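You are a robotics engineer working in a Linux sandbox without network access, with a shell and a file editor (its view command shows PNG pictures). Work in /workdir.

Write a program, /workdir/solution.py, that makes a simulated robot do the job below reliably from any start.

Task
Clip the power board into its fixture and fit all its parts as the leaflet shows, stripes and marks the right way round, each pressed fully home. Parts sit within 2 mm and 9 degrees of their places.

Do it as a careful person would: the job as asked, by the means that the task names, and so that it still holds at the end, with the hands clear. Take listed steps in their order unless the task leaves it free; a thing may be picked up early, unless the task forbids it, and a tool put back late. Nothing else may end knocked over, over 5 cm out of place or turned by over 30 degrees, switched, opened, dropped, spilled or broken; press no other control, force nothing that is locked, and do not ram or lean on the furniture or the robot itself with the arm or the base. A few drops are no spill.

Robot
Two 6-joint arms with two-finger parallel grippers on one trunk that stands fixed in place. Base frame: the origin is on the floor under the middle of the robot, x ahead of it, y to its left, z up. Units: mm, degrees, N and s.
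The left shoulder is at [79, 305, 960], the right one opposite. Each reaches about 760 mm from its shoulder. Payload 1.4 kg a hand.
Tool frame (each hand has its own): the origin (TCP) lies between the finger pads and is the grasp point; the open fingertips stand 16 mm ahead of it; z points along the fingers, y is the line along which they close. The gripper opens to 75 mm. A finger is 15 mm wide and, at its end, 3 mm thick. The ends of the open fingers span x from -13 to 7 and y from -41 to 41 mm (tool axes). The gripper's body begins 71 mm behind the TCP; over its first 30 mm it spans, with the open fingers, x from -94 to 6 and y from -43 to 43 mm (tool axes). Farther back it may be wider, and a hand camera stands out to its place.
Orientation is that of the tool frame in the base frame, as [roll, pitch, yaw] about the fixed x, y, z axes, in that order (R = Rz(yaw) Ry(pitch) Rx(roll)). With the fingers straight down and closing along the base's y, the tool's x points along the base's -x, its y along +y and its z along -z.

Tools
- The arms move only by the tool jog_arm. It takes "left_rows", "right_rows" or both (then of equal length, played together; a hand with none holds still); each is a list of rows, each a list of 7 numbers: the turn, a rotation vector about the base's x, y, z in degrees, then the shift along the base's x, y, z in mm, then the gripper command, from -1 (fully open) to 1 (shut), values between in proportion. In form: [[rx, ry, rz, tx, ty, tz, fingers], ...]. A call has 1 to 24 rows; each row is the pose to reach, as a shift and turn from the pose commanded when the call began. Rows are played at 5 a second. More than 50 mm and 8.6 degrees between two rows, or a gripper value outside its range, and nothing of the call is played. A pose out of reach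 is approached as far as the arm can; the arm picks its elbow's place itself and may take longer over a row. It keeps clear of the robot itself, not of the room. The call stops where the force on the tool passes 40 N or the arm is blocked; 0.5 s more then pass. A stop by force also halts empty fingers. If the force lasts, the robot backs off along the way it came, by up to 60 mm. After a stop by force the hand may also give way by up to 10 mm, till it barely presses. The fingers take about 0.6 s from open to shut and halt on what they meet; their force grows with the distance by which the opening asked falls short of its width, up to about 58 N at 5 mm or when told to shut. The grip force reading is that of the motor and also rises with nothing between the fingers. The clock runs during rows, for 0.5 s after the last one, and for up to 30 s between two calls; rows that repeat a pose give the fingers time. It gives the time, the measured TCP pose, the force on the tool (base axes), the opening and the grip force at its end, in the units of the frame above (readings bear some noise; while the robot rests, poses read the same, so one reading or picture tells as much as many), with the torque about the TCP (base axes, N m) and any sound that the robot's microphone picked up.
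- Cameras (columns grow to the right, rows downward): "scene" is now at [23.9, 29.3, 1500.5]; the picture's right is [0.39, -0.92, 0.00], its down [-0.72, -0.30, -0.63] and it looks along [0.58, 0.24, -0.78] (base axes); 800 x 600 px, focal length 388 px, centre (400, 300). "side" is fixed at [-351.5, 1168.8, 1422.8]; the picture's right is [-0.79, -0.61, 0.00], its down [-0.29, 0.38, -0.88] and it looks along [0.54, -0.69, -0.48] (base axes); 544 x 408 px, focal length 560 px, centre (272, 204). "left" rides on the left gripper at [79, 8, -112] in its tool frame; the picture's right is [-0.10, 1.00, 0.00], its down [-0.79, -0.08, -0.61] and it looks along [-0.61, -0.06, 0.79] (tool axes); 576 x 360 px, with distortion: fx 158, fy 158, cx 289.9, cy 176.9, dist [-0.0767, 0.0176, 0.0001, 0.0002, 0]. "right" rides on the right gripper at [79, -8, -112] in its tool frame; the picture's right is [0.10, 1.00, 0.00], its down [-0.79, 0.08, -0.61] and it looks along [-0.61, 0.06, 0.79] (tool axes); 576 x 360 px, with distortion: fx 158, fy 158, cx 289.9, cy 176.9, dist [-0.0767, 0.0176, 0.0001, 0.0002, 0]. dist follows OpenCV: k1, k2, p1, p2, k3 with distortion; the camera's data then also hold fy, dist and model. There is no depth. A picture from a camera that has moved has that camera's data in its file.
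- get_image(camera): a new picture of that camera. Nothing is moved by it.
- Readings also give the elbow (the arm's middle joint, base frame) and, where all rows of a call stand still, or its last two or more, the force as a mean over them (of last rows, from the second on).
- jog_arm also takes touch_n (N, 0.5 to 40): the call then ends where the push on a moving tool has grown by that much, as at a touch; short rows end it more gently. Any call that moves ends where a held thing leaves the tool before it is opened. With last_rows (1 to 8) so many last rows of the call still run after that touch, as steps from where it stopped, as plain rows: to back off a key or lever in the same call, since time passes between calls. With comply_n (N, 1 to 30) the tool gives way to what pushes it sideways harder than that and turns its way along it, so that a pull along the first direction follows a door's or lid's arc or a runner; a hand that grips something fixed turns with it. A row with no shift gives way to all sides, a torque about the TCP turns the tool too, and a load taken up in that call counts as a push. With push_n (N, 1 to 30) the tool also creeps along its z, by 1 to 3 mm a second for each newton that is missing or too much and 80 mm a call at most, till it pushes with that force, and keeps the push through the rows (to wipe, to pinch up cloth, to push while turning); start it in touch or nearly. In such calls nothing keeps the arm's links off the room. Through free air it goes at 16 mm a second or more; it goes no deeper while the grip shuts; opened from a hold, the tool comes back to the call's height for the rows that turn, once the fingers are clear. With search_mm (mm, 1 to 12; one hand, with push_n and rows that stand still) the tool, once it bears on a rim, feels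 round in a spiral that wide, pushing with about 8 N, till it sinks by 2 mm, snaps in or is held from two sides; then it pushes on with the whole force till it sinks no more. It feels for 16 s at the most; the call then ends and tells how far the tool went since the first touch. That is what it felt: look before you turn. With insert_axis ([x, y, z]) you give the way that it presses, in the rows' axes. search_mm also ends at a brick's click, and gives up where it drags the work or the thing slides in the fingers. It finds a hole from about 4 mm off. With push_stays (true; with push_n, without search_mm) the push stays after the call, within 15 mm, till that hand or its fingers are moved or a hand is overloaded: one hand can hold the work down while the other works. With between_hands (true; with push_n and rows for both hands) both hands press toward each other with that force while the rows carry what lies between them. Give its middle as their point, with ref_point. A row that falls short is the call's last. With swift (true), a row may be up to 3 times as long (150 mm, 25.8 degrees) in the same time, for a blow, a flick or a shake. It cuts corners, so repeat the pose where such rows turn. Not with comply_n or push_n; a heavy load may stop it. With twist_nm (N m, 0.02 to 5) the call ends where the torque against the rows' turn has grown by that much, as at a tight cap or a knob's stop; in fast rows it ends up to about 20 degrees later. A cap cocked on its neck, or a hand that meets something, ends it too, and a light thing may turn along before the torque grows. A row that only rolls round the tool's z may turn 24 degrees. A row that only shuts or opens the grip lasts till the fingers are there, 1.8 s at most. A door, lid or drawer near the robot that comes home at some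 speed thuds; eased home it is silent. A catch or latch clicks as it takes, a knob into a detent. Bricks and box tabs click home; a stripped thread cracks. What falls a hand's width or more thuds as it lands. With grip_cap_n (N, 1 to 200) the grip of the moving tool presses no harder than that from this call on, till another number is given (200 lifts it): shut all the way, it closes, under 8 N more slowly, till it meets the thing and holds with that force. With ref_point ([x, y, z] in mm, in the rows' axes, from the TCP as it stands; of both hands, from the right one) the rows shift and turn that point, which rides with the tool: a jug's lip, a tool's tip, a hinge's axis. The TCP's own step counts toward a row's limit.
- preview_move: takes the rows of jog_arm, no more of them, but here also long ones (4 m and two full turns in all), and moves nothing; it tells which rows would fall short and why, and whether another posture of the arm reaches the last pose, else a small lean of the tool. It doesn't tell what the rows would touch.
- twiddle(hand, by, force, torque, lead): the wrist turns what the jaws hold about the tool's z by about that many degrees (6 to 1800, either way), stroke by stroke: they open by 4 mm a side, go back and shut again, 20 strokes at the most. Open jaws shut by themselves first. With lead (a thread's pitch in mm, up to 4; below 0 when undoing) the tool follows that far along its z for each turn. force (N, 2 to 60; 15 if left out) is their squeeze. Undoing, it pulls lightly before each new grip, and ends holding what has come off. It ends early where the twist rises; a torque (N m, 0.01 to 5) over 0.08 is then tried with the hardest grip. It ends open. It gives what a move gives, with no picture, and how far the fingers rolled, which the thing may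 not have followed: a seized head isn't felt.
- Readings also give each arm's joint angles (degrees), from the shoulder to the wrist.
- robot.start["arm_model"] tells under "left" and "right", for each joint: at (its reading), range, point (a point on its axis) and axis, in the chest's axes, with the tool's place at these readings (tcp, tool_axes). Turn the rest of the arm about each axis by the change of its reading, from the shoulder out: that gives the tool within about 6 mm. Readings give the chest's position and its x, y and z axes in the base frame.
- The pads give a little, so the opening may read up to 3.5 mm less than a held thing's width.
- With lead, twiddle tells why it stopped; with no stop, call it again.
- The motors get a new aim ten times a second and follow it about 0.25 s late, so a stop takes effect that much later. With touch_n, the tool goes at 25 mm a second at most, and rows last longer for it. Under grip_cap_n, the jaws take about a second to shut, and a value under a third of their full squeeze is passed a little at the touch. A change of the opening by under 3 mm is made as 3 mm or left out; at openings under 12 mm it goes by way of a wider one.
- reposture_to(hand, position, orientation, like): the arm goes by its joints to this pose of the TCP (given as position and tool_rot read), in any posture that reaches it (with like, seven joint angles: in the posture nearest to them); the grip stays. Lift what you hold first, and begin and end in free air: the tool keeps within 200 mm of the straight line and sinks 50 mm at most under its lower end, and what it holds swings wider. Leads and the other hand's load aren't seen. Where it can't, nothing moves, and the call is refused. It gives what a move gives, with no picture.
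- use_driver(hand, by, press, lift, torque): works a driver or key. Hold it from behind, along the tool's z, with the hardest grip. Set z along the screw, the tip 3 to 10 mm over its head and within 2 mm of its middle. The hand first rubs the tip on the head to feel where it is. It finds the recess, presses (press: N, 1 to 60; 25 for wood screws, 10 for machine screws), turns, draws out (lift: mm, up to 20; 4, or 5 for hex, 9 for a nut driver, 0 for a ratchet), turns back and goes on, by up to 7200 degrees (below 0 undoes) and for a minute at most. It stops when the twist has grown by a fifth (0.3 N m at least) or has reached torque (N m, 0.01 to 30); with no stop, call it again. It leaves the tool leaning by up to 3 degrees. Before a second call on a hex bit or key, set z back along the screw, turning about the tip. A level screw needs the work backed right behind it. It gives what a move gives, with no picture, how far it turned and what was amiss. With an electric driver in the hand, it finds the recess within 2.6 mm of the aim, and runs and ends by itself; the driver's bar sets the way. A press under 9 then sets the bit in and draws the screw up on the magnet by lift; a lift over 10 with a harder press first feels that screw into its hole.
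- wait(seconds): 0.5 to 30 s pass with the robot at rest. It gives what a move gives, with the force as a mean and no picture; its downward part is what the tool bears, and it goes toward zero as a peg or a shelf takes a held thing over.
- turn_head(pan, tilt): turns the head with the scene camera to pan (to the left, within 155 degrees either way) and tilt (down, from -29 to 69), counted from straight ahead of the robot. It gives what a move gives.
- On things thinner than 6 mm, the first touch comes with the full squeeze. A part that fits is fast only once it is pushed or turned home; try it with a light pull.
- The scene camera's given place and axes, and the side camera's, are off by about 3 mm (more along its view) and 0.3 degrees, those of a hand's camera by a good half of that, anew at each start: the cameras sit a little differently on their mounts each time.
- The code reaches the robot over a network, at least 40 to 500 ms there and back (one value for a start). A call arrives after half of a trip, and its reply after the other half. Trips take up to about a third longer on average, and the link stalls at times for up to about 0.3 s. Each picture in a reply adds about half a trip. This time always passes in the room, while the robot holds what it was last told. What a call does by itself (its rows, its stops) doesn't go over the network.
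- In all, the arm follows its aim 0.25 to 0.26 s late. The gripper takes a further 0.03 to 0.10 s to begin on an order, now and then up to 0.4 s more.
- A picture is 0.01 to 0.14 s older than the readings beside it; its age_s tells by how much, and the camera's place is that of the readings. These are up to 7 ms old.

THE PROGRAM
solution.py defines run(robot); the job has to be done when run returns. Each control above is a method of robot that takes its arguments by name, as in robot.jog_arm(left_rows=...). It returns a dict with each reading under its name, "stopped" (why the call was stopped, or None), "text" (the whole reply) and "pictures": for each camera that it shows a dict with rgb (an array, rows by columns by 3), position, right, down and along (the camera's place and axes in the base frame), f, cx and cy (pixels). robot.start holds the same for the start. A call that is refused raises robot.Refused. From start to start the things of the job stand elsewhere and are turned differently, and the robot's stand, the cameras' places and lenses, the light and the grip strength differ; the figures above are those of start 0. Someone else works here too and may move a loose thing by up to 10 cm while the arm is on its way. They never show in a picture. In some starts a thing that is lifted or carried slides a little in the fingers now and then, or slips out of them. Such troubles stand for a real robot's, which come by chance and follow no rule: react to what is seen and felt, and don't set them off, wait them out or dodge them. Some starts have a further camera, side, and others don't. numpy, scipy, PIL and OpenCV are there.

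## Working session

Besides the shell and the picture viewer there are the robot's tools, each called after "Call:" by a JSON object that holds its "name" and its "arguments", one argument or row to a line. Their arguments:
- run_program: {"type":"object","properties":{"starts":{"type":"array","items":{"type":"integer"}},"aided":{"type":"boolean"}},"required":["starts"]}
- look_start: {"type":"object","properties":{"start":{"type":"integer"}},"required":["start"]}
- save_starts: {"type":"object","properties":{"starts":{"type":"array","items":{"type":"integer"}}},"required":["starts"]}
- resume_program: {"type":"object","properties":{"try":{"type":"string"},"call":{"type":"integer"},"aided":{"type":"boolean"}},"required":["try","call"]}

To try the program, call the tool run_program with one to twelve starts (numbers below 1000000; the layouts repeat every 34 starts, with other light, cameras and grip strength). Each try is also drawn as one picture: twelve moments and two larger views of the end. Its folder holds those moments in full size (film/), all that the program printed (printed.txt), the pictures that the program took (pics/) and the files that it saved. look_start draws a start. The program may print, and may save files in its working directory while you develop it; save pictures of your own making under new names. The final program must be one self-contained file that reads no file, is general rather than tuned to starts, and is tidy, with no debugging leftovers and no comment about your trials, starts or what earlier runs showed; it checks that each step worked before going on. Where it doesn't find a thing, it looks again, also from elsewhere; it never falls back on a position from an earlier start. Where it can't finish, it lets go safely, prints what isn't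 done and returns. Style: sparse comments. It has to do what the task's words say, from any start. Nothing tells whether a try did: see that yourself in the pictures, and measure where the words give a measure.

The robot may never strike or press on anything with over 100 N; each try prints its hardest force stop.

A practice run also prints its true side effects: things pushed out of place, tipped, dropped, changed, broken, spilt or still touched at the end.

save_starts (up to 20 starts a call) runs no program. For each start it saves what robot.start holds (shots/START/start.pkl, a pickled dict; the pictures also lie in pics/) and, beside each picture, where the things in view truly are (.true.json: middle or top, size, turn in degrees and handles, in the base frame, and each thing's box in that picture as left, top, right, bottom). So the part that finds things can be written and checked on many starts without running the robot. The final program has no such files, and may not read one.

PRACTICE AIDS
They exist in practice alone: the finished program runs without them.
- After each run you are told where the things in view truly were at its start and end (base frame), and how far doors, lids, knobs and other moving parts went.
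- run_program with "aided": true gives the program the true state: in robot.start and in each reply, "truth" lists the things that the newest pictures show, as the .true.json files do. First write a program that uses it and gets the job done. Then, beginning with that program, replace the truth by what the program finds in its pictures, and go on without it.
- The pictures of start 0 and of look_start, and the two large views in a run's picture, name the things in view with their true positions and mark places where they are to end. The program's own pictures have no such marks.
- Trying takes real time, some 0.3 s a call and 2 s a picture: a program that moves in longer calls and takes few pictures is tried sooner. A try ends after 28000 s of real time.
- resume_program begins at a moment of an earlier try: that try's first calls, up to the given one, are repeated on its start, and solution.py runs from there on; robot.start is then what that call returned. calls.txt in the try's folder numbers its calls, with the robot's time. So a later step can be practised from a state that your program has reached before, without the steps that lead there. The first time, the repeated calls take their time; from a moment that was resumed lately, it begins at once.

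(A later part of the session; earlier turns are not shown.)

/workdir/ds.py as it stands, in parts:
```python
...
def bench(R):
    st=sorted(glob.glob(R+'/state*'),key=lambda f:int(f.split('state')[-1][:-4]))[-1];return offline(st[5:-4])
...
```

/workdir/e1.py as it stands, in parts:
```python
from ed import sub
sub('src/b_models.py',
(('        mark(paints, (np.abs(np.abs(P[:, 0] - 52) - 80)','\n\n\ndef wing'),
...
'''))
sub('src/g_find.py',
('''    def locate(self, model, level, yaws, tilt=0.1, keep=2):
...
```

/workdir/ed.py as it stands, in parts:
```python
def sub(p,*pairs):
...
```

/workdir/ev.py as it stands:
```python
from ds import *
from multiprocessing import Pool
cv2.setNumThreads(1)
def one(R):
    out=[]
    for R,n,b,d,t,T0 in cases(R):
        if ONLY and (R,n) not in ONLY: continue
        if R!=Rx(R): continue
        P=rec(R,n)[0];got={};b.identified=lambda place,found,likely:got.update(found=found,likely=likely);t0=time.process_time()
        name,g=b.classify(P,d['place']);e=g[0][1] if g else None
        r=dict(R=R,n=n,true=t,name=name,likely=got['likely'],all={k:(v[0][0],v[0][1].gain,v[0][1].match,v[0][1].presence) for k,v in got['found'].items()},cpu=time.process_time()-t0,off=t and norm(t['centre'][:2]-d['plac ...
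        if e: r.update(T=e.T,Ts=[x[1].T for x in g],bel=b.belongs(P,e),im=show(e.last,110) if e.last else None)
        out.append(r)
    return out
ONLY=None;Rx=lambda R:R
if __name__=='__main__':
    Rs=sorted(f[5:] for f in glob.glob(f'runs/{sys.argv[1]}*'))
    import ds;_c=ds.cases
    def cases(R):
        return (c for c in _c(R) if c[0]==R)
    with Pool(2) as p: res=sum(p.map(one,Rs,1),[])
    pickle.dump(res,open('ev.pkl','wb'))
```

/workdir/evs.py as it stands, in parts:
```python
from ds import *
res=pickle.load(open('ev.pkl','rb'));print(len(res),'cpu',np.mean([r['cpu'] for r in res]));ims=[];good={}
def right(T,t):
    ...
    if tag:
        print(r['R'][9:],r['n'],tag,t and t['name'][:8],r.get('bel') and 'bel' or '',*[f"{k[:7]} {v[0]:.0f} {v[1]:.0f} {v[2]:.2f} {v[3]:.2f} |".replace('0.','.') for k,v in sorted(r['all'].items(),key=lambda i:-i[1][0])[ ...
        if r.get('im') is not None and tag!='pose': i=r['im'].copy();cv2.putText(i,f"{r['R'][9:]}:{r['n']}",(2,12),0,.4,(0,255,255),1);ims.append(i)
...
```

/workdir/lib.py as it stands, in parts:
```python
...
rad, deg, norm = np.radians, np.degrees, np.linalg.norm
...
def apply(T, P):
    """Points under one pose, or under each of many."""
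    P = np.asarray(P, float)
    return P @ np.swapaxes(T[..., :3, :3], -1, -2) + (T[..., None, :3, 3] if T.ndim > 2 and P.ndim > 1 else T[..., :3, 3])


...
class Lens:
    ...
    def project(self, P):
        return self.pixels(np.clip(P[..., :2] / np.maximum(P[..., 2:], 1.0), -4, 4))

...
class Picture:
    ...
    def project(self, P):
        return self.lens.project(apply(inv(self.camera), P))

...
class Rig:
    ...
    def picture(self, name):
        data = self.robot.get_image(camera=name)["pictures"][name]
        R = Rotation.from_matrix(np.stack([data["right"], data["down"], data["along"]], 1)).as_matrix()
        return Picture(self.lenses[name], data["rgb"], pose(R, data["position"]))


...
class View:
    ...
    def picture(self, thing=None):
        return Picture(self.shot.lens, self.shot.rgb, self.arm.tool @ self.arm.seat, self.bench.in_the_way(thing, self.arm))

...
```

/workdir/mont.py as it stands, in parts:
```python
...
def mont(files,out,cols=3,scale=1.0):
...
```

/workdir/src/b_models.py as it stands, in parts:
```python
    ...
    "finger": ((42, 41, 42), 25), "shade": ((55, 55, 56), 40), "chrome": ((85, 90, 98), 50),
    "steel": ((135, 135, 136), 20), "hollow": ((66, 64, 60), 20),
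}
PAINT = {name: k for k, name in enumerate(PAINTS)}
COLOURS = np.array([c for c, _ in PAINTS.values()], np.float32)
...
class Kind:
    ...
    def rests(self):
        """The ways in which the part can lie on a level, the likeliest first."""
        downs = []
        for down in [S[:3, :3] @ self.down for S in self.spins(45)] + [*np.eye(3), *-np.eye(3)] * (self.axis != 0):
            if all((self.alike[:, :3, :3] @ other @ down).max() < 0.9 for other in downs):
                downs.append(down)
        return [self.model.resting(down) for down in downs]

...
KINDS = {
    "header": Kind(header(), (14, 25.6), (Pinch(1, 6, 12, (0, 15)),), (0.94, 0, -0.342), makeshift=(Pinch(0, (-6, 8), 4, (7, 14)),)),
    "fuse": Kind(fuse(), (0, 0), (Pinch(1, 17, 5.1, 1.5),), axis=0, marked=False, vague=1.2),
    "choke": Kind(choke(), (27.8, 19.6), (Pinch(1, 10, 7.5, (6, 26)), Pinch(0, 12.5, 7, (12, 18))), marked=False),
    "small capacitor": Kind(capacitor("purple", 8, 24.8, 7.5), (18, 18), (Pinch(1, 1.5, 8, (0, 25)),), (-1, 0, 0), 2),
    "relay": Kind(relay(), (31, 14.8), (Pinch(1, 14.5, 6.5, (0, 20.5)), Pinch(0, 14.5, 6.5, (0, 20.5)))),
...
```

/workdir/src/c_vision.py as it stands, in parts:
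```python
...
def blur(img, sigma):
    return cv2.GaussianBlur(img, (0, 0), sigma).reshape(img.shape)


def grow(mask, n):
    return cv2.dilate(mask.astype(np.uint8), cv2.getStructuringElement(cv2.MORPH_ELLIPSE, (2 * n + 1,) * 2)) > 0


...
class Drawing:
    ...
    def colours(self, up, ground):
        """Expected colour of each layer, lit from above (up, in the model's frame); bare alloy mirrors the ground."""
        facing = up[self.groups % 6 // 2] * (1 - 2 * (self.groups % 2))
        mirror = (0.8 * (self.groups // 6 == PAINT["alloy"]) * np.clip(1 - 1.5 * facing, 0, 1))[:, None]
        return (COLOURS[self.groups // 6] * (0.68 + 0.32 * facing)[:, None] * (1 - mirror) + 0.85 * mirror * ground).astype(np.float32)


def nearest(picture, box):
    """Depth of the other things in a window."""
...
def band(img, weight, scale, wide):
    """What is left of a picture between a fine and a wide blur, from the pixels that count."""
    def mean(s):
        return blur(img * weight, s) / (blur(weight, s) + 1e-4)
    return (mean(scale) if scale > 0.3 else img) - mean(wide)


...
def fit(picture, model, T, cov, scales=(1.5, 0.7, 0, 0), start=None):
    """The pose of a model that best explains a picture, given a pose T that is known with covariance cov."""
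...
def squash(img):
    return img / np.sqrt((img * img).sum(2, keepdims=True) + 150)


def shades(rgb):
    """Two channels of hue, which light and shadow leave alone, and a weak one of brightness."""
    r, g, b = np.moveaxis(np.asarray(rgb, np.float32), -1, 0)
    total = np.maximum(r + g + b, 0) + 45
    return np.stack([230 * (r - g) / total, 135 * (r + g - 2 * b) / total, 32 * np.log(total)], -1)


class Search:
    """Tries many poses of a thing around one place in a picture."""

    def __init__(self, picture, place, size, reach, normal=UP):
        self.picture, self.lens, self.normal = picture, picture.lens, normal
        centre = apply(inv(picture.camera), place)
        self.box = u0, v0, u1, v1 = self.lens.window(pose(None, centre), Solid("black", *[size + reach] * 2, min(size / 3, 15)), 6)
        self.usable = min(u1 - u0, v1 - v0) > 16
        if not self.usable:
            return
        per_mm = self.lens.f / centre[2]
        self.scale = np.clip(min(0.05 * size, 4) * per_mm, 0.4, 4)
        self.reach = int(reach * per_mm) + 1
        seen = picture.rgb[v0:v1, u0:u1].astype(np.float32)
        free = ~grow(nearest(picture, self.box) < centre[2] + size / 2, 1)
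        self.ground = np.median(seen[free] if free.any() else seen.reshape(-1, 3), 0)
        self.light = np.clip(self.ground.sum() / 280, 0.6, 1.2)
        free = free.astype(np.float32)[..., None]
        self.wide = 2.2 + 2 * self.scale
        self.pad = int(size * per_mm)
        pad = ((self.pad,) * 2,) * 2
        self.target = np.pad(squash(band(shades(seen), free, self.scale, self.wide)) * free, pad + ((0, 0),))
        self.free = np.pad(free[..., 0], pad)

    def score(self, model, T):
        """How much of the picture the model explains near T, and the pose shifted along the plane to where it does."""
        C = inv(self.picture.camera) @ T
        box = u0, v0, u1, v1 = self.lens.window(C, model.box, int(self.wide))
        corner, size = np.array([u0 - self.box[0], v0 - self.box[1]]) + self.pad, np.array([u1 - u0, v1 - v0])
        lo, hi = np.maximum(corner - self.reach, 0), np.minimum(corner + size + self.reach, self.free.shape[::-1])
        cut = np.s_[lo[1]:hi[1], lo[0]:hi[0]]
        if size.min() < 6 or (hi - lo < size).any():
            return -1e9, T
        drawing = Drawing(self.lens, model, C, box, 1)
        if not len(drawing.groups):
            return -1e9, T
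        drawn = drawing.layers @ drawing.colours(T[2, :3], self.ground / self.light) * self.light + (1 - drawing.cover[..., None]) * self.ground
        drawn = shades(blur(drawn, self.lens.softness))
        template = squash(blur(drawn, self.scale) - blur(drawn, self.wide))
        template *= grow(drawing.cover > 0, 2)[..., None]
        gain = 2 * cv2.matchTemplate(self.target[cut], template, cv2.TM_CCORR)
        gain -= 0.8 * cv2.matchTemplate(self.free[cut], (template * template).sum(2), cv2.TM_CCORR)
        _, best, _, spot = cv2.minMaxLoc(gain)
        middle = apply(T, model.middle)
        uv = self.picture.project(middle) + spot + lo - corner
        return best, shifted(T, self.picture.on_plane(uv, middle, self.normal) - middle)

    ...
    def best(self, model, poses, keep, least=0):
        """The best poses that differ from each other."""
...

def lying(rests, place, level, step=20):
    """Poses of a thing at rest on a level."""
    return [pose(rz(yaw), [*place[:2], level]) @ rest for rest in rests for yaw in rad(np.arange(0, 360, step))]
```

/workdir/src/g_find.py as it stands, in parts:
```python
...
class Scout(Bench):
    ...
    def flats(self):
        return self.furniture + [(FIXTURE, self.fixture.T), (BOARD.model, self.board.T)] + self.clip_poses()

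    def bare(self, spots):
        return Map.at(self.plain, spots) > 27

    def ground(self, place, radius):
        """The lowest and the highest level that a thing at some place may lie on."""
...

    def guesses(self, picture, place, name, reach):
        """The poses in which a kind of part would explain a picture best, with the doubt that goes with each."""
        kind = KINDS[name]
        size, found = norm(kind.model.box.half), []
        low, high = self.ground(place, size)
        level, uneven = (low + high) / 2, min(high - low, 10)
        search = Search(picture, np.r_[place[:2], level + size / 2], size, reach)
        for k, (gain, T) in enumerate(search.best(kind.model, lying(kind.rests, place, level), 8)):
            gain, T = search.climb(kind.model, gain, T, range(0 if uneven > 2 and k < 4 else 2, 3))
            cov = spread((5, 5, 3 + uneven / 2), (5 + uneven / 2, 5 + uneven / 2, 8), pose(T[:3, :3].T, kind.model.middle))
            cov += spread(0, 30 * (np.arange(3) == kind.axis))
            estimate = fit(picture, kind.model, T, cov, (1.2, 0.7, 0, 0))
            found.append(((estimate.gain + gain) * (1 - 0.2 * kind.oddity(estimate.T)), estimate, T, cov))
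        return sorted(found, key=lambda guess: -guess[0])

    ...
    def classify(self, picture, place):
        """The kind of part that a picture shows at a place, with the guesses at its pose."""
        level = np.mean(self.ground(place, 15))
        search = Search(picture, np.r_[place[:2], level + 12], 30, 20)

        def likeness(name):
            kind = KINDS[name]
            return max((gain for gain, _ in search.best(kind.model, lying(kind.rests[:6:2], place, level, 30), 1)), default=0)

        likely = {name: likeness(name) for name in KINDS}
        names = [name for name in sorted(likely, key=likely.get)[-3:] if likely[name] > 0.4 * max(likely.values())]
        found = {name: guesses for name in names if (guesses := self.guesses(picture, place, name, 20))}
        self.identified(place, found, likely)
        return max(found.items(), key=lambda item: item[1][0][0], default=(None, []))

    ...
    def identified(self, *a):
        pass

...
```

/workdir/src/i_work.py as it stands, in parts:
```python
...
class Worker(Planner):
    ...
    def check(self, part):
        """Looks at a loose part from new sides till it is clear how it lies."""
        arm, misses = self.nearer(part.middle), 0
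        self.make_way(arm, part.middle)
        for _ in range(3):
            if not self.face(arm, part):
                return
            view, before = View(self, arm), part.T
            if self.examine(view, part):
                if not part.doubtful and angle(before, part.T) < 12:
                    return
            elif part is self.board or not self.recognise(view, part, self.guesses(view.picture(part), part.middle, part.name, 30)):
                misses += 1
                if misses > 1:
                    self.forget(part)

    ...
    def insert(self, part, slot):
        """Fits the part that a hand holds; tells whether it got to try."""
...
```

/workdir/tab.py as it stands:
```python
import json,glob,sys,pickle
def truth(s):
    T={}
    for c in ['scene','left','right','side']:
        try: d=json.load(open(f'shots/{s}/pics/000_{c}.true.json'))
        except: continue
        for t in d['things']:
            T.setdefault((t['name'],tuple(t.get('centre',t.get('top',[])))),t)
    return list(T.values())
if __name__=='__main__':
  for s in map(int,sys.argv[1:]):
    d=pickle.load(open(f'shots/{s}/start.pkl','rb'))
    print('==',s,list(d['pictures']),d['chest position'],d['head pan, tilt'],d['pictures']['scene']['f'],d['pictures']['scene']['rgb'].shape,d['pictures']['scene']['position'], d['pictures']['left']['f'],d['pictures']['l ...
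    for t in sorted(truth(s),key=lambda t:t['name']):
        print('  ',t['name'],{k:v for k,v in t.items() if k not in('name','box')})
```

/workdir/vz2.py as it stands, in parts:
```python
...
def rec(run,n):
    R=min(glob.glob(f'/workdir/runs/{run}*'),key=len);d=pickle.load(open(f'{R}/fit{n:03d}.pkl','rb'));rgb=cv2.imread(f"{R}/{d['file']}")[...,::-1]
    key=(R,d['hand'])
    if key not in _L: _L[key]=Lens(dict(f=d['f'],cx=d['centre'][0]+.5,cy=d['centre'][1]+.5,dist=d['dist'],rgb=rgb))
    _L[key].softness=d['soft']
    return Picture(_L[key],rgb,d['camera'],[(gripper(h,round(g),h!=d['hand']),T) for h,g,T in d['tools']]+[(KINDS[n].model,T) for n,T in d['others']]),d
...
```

```bash
cd /workdir && rm -f v/*; sed -i "s|^res=pickle.load(open('ev.pkl','rb'));|res=[r for r in pickle.load(open('ev.pkl','rb')) if len(sys.argv)<2 or r['R']!='038_start2'];|" evs.py && python evs.py x | cut -c1-110 | grep -v ' pose '
```

```text
336 cpu 3.6798498068630954
13 17 KIND large ca  fuse 112 48 .83 .57 | header -2 -45 .50 -.03 | (10, 136)
13 19 REJ choke  choke 461 23 .58 .65 | 
13 25 REJ large ca  large c 240 20 .53 .69 | 
13 26 REJ fuse  fuse 92 -7 .46 .79 | 
13 33 POSE regulato  regulat 475 412 .66 .46 | 
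13 37 KIND small ca bel fuse 34 -54 .84 .11 | (19, 152)
15 27 POSE fuse  fuse 305 154 .86 .95 | 
15 32 KIND small ca bel fuse 224 123 .97 .61 | header 122 59 .81 .69 | (132, 132)
15 36 FALSE None  relay 258 65 .41 .70 | 
15 40 KIND large ca  fuse 124 72 .72 .83 | header 20 -38 .59 .40 | (21, 183)
15 45 KIND three-wa  header 186 207 .79 -.27 | fuse 129 76 .71 -.19 | (0, 94)
18 16 KIND regulato  fuse 156 143 .73 .50 | (12, 45)
18 30 FALSE None  regulat 451 353 .70 .66 | 
18 31 FALSE None  header 283 318 .86 .89 | 
18 36 KIND transfor  choke 282 116 .76 .66 | header 103 -29 .61 .57 | (0, 309)
18 42 KIND large ca  header 78 24 .66 .32 | fuse 65 50 .81 .75 | (9, 142)
18 48 FALSE None  regulat 224 154 .77 .66 | 
18 50 FALSE None  fuse 98 72 .79 .77 | 
18 51 FALSE None  header 195 179 .79 .87 | 
18 52 FALSE None  regulat 396 284 .83 .54 | 
18 53 FALSE None  fuse 60 36 .69 .71 | 
23 23 KIND small ca  regulat 435 250 .91 .31 | fuse 301 165 .97 .51 | (0, 148)
23 27 KIND three-wa  header 242 202 .93 -1.16 | fuse 175 89 .83 -.30 | (0, 148)
23 37 REJ fuse bel fuse 215 138 .94 .70 | 
24 27 REJ small ca  small c 59 13 .65 .55 | 
24 28 KIND transfor  header 73 -2 .53 .49 | regulat -132 -229 .59 .38 | (0, 159)
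24 29 KIND transfor  fuse 193 63 .90 -.75 | header 69 27 .63 -.36 | (0, 155)
24 39 KIND four-way  large c 1400 375 .77 .91 | header 274 64 .83 -.19 | (233, 406)
25 38 FALSE None  header 132 96 .61 .73 | 
25 39 FALSE None  header 162 143 .72 .76 | 
25 40 FALSE None  fuse 103 61 .72 .62 | 
25 41 FALSE None  large c 448 303 .89 .65 | 
25 45 FALSE None  large c 438 294 .86 .61 | 
25 46 FALSE None  header 236 201 .87 .56 | 
25 47 FALSE None  header 172 162 .74 .91 | 
26 27 KIND regulato bel fuse 156 74 .94 .41 | regulat 105 14 .79 .72 | (78, 78)
26 30 FALSE None  regulat 567 422 .83 .84 | 
26 31 FALSE None  header 213 177 .84 .80 | 
26 34 KIND small ca  fuse 120 67 .74 .93 | (2, 125)
26 35 KIND small ca  fuse 125 71 .74 .93 | (0, 126)
3 17 KIND small ca bel header 300 337 .71 .59 | fuse 163 80 .65 -.66 | (30, 106)
3 28 KIND regulato  header 72 70 .42 -.24 | fuse 18 7 .63 .31 | (0, 59)
3 29 KIND regulato  fuse 36 10 .83 -.01 | (0, 47)
3 44 KIND fuse  small c 127 81 .77 .51 | fuse 100 -91 .34 .00 | (126, 136)
3 49 FALSE None  header 68 70 .68 .89 | 
3 50 FALSE None  four-wa 1670 526 .91 .99 | 
4 18 REJ regulato  regulat 1296 1055 .91 .45 | 
4 23 KIND fuse  choke 220 -53 .58 .68 | header 175 103 .77 -.21 | (125, 214)
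4 39 KIND large ca  choke 290 94 .76 .71 | regulat 224 21 .48 .23 | (0, 144)
9 32 REJ large ca  large c 462 -22 .43 .84 | 
9 44 KIND fuse  large c -34 -437 .41 .51 | fuse -113 -121 .38 .07 | (95, 95)
9 49 FALSE None  transfo 2551 686 .71 .91 | 
large ca 32 [[60.93, 90.02, 173.59], [0.5, 0.61, 0.75], [0.6, 0.69, 0.89]]
choke 19 [[111.26, 117.89, 278.53], [0.58, 0.64, 0.78], [0.52, 0.59, 0.78]]
transfor 30 [[361.27, 517.03, 830.93], [0.69, 0.81, 0.87], [0.79, 0.84, 0.94]]
header 20 [[212.92, 333.49, 429.09], [0.86, 0.91, 0.94], [0.72, 0.84, 0.92]]
fuse 14 [[32.99, 108.26, 211.55], [0.68, 0.7, 0.84], [0.54, 0.73, 0.93]]
four-way 23 [[277.31, 334.02, 516.83], [0.82, 0.85, 0.89], [0.9, 0.96, 0.98]]
small ca 33 [[33.17, 47.12, 92.03], [0.59, 0.65, 0.72], [0.52, 0.73, 0.78]]
relay 36 [[89.1, 121.8, 233.15], [0.71, 0.82, 0.87], [0.54, 0.67, 0.79]]
three-wa 18 [[79.99, 121.54, 216.88], [0.74, 0.83, 0.88], [0.6, 0.67, 0.89]]
regulato 13 [[394.3, 629.01, 1329.99], [0.66, 0.84, 0.9], [0.69, 0.71, 0.79]]
```

View /workdir/v/a.png

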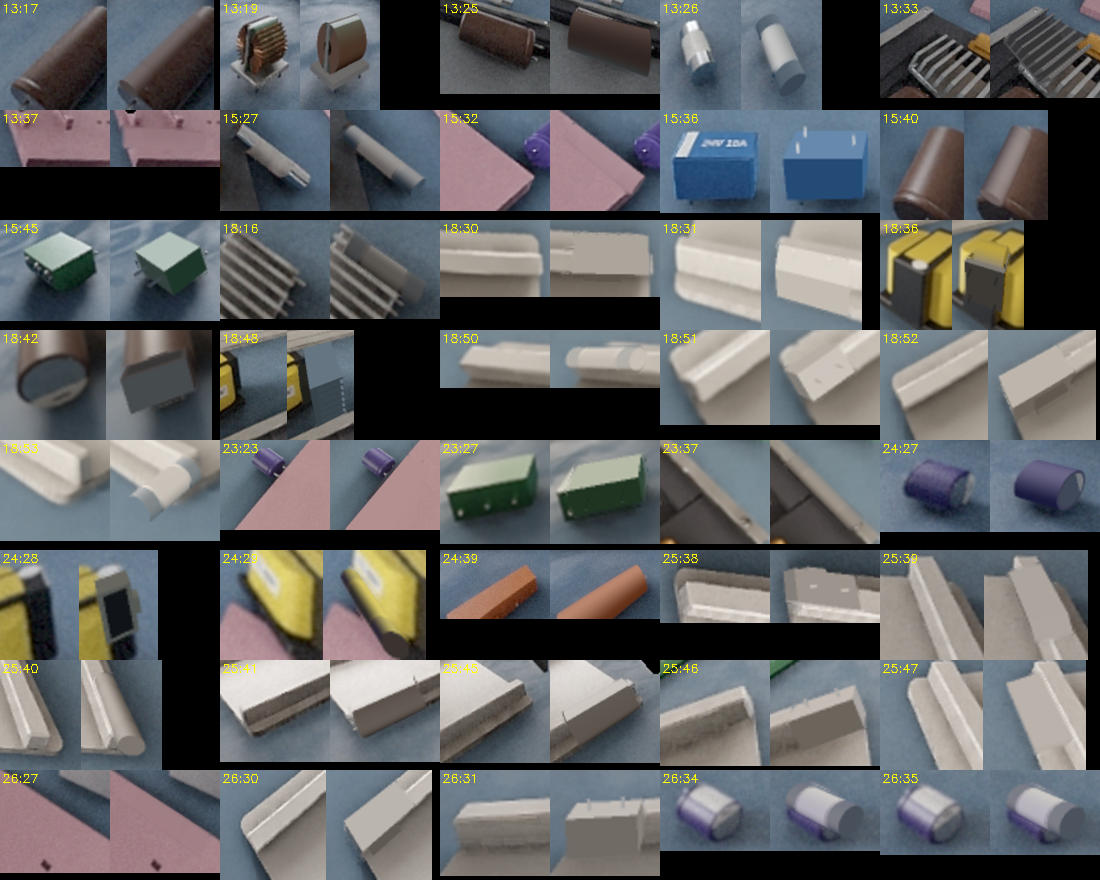

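```bash
cd /workdir && cat > /tmp/e.py <<'EOF'
import sys; sys.path.insert(0,'/workdir')
from ed import sub
sub('src/b_models.py',('''"hollow": ((66, 64, 60), 20),''','''"hollow": ((66, 64, 60), 20), "table": ((80, 108, 135), 20),'''))
sub('src/c_vision.py',
('''        seen = picture.rgb[v0:v1, u0:u1].astype(np.float32)
        free = ~grow(nearest(picture, self.box) < centre[2]''','''        self.seen = seen = picture.rgb[v0:v1, u0:u1].astype(np.float32)
        free = ~grow(nearest(picture, self.box) < centre[2]'''),
('''        pad = ((self.pad,) * 2,) * 2
        self.target = np.pad(squash(band(shades(seen), free, self.scale, self.wide)) * free, pad + ((0, 0),))
        self.free = np.pad(free[..., 0], pad)
''','''        self.target = np.pad(squash(band(shades(seen), free, self.scale, self.wide)) * free, [[self.pad], [self.pad], [0]])
        self.free = np.pad(free[..., 0], self.pad)

    def gains(self, drawing, up, cut):
        drawn = drawing.layers @ drawing.colours(up, self.ground / self.light) * self.light + (1 - drawing.cover[..., None]) * self.ground
        drawn = shades(blur(drawn, self.lens.softness))
        template = squash(blur(drawn, self.scale) - blur(drawn, self.wide))
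        template *= grow(drawing.cover > 0, 2)[..., None]
        return 2 * correlate(self.target[cut], template) - 0.8 * correlate(self.free[cut], (template * template).sum(2))
'''),
(('''        drawn = drawing.layers @ drawing.colours(T[2, :3], self.ground''','''        middle = apply(T, model.middle)
        uv'''),'''        _, best, _, spot = cv2.minMaxLoc(self.gains(drawing, T[2, :3], cut))
'''),
('''class Search:
''','''def correlate(img, template):
    return cv2.matchTemplate(img, template.astype(np.float32), cv2.TM_CCORR)


class Search:
'''),
('''def lying(rests''','''def unlike(seen, colour):
    """From 0 where shades are those of a colour in light, shadow or glare, to 1 where they are far from it."""
    least = np.float32(1)
    for light, glare in itertools.product((0.3, 0.45, 0.65, 0.9, 1.25), (0, 15, 45)):
        tone = shades(light * colour + glare)
        least = np.minimum(least, ((seen - tone) ** 2).sum(-1) / (17 + 0.25 * norm(tone[:2])) ** 2 + glare / 120)
    return least


class Sieve(Search):
    """A search for small parts, which also counts the area that has their colours rather than the ground's."""

    def __init__(self, picture, place, reach, flats):
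        super().__init__(picture, place, 30, reach)
        if not self.usable:
            return
        self.hues, self.known = shades(blur(self.seen, 0.8)), {}
        self.strange, bare = unlike(self.hues, COLOURS[PAINT["table"]]), np.isinf(nearest(picture, self.box))
        for model, T in flats:
            cover = grow(np.isfinite(nearest(replace(picture, others=[(model, T)]), self.box)), self.pad // 3)
            bare &= ~cover
            for paint in {solid.paint for solid in model.solids if solid.half.max() > 5} if cover.any() else ():
                self.strange[cover] = np.minimum(self.strange[cover], unlike(self.hues[cover], COLOURS[paint]))
        if bare.mean() > 0.4:
            self.strange = np.minimum(self.strange, unlike(self.hues, np.median(self.seen[bare], 0)))

    def evidence(self, paint):
        if paint not in self.known:
            self.known[paint] = np.pad(self.strange - unlike(self.hues, COLOURS[paint]), self.pad) * self.free
        return self.known[paint]

    def gains(self, drawing, up, cut):
        total, ring = 0.5 * super().gains(drawing, up, cut), grow(drawing.cover > 0, 5) & ~grow(drawing.cover > 0, 1)
        for paint in np.unique(drawing.groups // 6):
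            layer = drawing.layers[..., drawing.groups // 6 == paint].sum(2)
            if (share := layer.sum() / drawing.cover.sum()) > 0.04:
                total += correlate(self.evidence(paint)[cut], layer)
            if share > 0.3:
                total -= correlate(self.evidence(paint)[cut].clip(0), share * ring)
        return total


def lying(rests'''))
sub('src/g_find.py',
('''    def guesses(self, picture, place, name, reach):''','''    def sieve(self, picture, place):
        return Sieve(picture, np.r_[place[:2], np.mean(self.ground(place, 15)) + 12], 28, self.flats())

    def guesses(self, search, place, name):'''),
('''        search = Search(picture, np.r_[place[:2], level + size / 2], size, reach)
''',''),
('estimate = fit(picture, kind.model, T, cov, (1.2','estimate = fit(search.picture, kind.model, T, cov, (1.2'),
(('''        level = np.mean(self.ground(place, 15))
''','''        self.identified(place, found'''),'''        search, level, likely = self.sieve(picture, place), np.mean(self.ground(place, 15)), []
        for name, kind in KINDS.items():
            likely += [(*best, name) for best in search.best(kind.model, lying(kind.rests[:6:2], place, level, 30), 1)]
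        likely.sort(key=lambda entry: -entry[0])
        found = {name: guesses for gain, T, name in likely[:3]
                 if gain > 0.4 * likely[0][0] and (guesses := self.guesses(search, apply(T, KINDS[name].model.middle), name))}
        likely = {name: gain for gain, _, name in likely}
'''))
sub('src/i_work.py',('self.guesses(view.picture(part), part.middle, part.name, 30)','self.guesses(self.sieve(view.picture(part), part.middle), part.middle, part.name)'))
EOF
python /tmp/e.py && python build.py && cat ed.py && sed -i "s/int(r\['likely'\]\[t\['name'\]\]),int(max(r\['likely'\].values()))/int(r['likely'].get(t['name'],0)),int(max(r['likely'].values(),default=0))/" evs.py && sed -i "s/^ONLY=None;/ONLY=len(sys.argv)>2 and pickle.load(open('bad.pkl','rb'));/" ev.py && sed -i "s/^    if tag:$/    if tag:\n        bad.add((r['R'],r['n']))/; s/ims=\[\];good={}/ims=[];good={};bad=set()/" evs.py && echo "if 'keep' in sys.argv: pickle.dump(bad,open('bad.pkl','wb'))" >> evs.py && python evs.py keep >/dev/null; export OMP_NUM_THREADS=1; time python ev.py 038 bad && python evs.py | cut -c1-110 | grep -v ' pose \|\[\['
```

```text
def sub(p,*pairs):
    p='/workdir/'+p;s=open(p).read()
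    for a,b in pairs:
        if isinstance(a,tuple):
            i=s.index(a[0]);j=s.index(a[1],i) if a[1] else len(s);s=s[:i]+b+s[j:]
        else:
            assert a in s,(p,a);s=s.replace(a,b)
    open(p,'w').write(s)
56 cpu 6.203254324446429
13 19 REJ choke  choke 1279 23 .58 .65 | 
13 33 KIND regulato  header 274 212 .60 .61 | (0, 95)
15 36 FALSE None  relay 2108 431 .87 .91 | 
15 45 KIND three-wa  header 353 197 .74 -.15 | regulat 314 102 .85 .86 | (36, 216)
18 30 FALSE None  regulat 891 344 .69 .65 | 
18 48 FALSE None  transfo 4588 1369 .83 .90 | 
18 51 FALSE None  large c 616 227 .86 .49 | 
23 27 KIND three-wa  regulat 1062 -229 .31 .63 | header 484 206 .90 -1.18 | (280, 787)
23 37 KIND fuse  header 210 115 .66 -.02 | choke 123 20 .66 .69 | (43, 117)
24 27 KIND small ca  regulat 590 9 .82 .76 | (153, 502)
25 41 FALSE None  large c 872 314 .92 .64 | 
25 45 FALSE None  large c 1931 259 .82 .61 | 
25 46 FALSE None  large c 1562 247 .88 .48 | 
25 47 FALSE None  large c 1594 380 .82 .47 | 
26 27 REJ regulato  regulat 1792 10 .78 .72 | 
26 30 FALSE None  regulat 1173 432 .85 .86 | 
26 34 KIND small ca  fuse 314 65 .74 .93 | (43, 215)
26 35 KIND small ca  fuse 347 71 .75 .93 | (77, 256)
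3 17 KIND small ca  regulat 107 32 .63 -.18 | small c -12 -102 .44 .51 | (139, 139)
3 28 REJ regulato  regulat 1472 -653 .35 .12 | 
3 29 REJ regulato  regulat 473 -37 .17 .42 | 
3 50 FALSE None  four-wa 2659 526 .91 .99 | 
4 18 REJ regulato  regulat 1592 470 .79 .36 | 
4 23 KIND fuse  header 134 31 .60 .34 | (0, 11)
4 39 KIND large ca  regulat 337 106 .80 .70 | (0, 359)
9 44 KIND fuse  regulat 1019 -947 .43 .30 | choke 561 -206 .43 -.09 | (127, 848)
9 49 FALSE None  transfo 3880 690 .72 .91 | 
real	3m8.129s
user	5m57.677s
sys	0m0.780s
```

```bash
cd /workdir && cat > sv.py <<'EOF'
from ds import *
ims=[]
for a in sys.argv[1:]:
    s,n=a.split(':');R=f'038_start{s}' if len(s)<3 else s;P,d=rec(R,int(n));b=bench('runs/'+R);S=b.sieve(P,d['place'])
    now=[dict(t,name=NAME.get(t['name'],t['name'])) for t in d['true']];t=min((t for t in now if t['name'] in KINDS),key=lambda t:norm(t['centre'][:2]-d['place'][:2]))
    paint=max(KINDS[t['name']].model.solids,key=lambda s:s.half.prod()).paint
    ev=S.evidence(paint)[S.pad:-S.pad,S.pad:-S.pad];i=S.seen[...,::-1].copy();uv=P.project(np.array(t['centre'],float))-S.box[:2]
    cv2.circle(i,tuple(uv.astype(int).tolist()),1,(0,0,255),-1)
    i=np.hstack([i[::-1,::-1],np.dstack([128+127*ev[::-1,::-1]]*3)]).astype(np.uint8);i=cv2.resize(i,None,fx=300/i.shape[1],fy=300/i.shape[1]);cv2.putText(i,a,(2,12),0,.4,(0,255,255),1);ims.append(i)
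mont(ims,'v/a.png',4,1)
EOF
rm -f v/*; python sv.py 13:33 15:45 23:27 23:37 24:27 26:34 3:17 3:28 4:23 4:39 9:44 4:18
```

```text
(no output)
```

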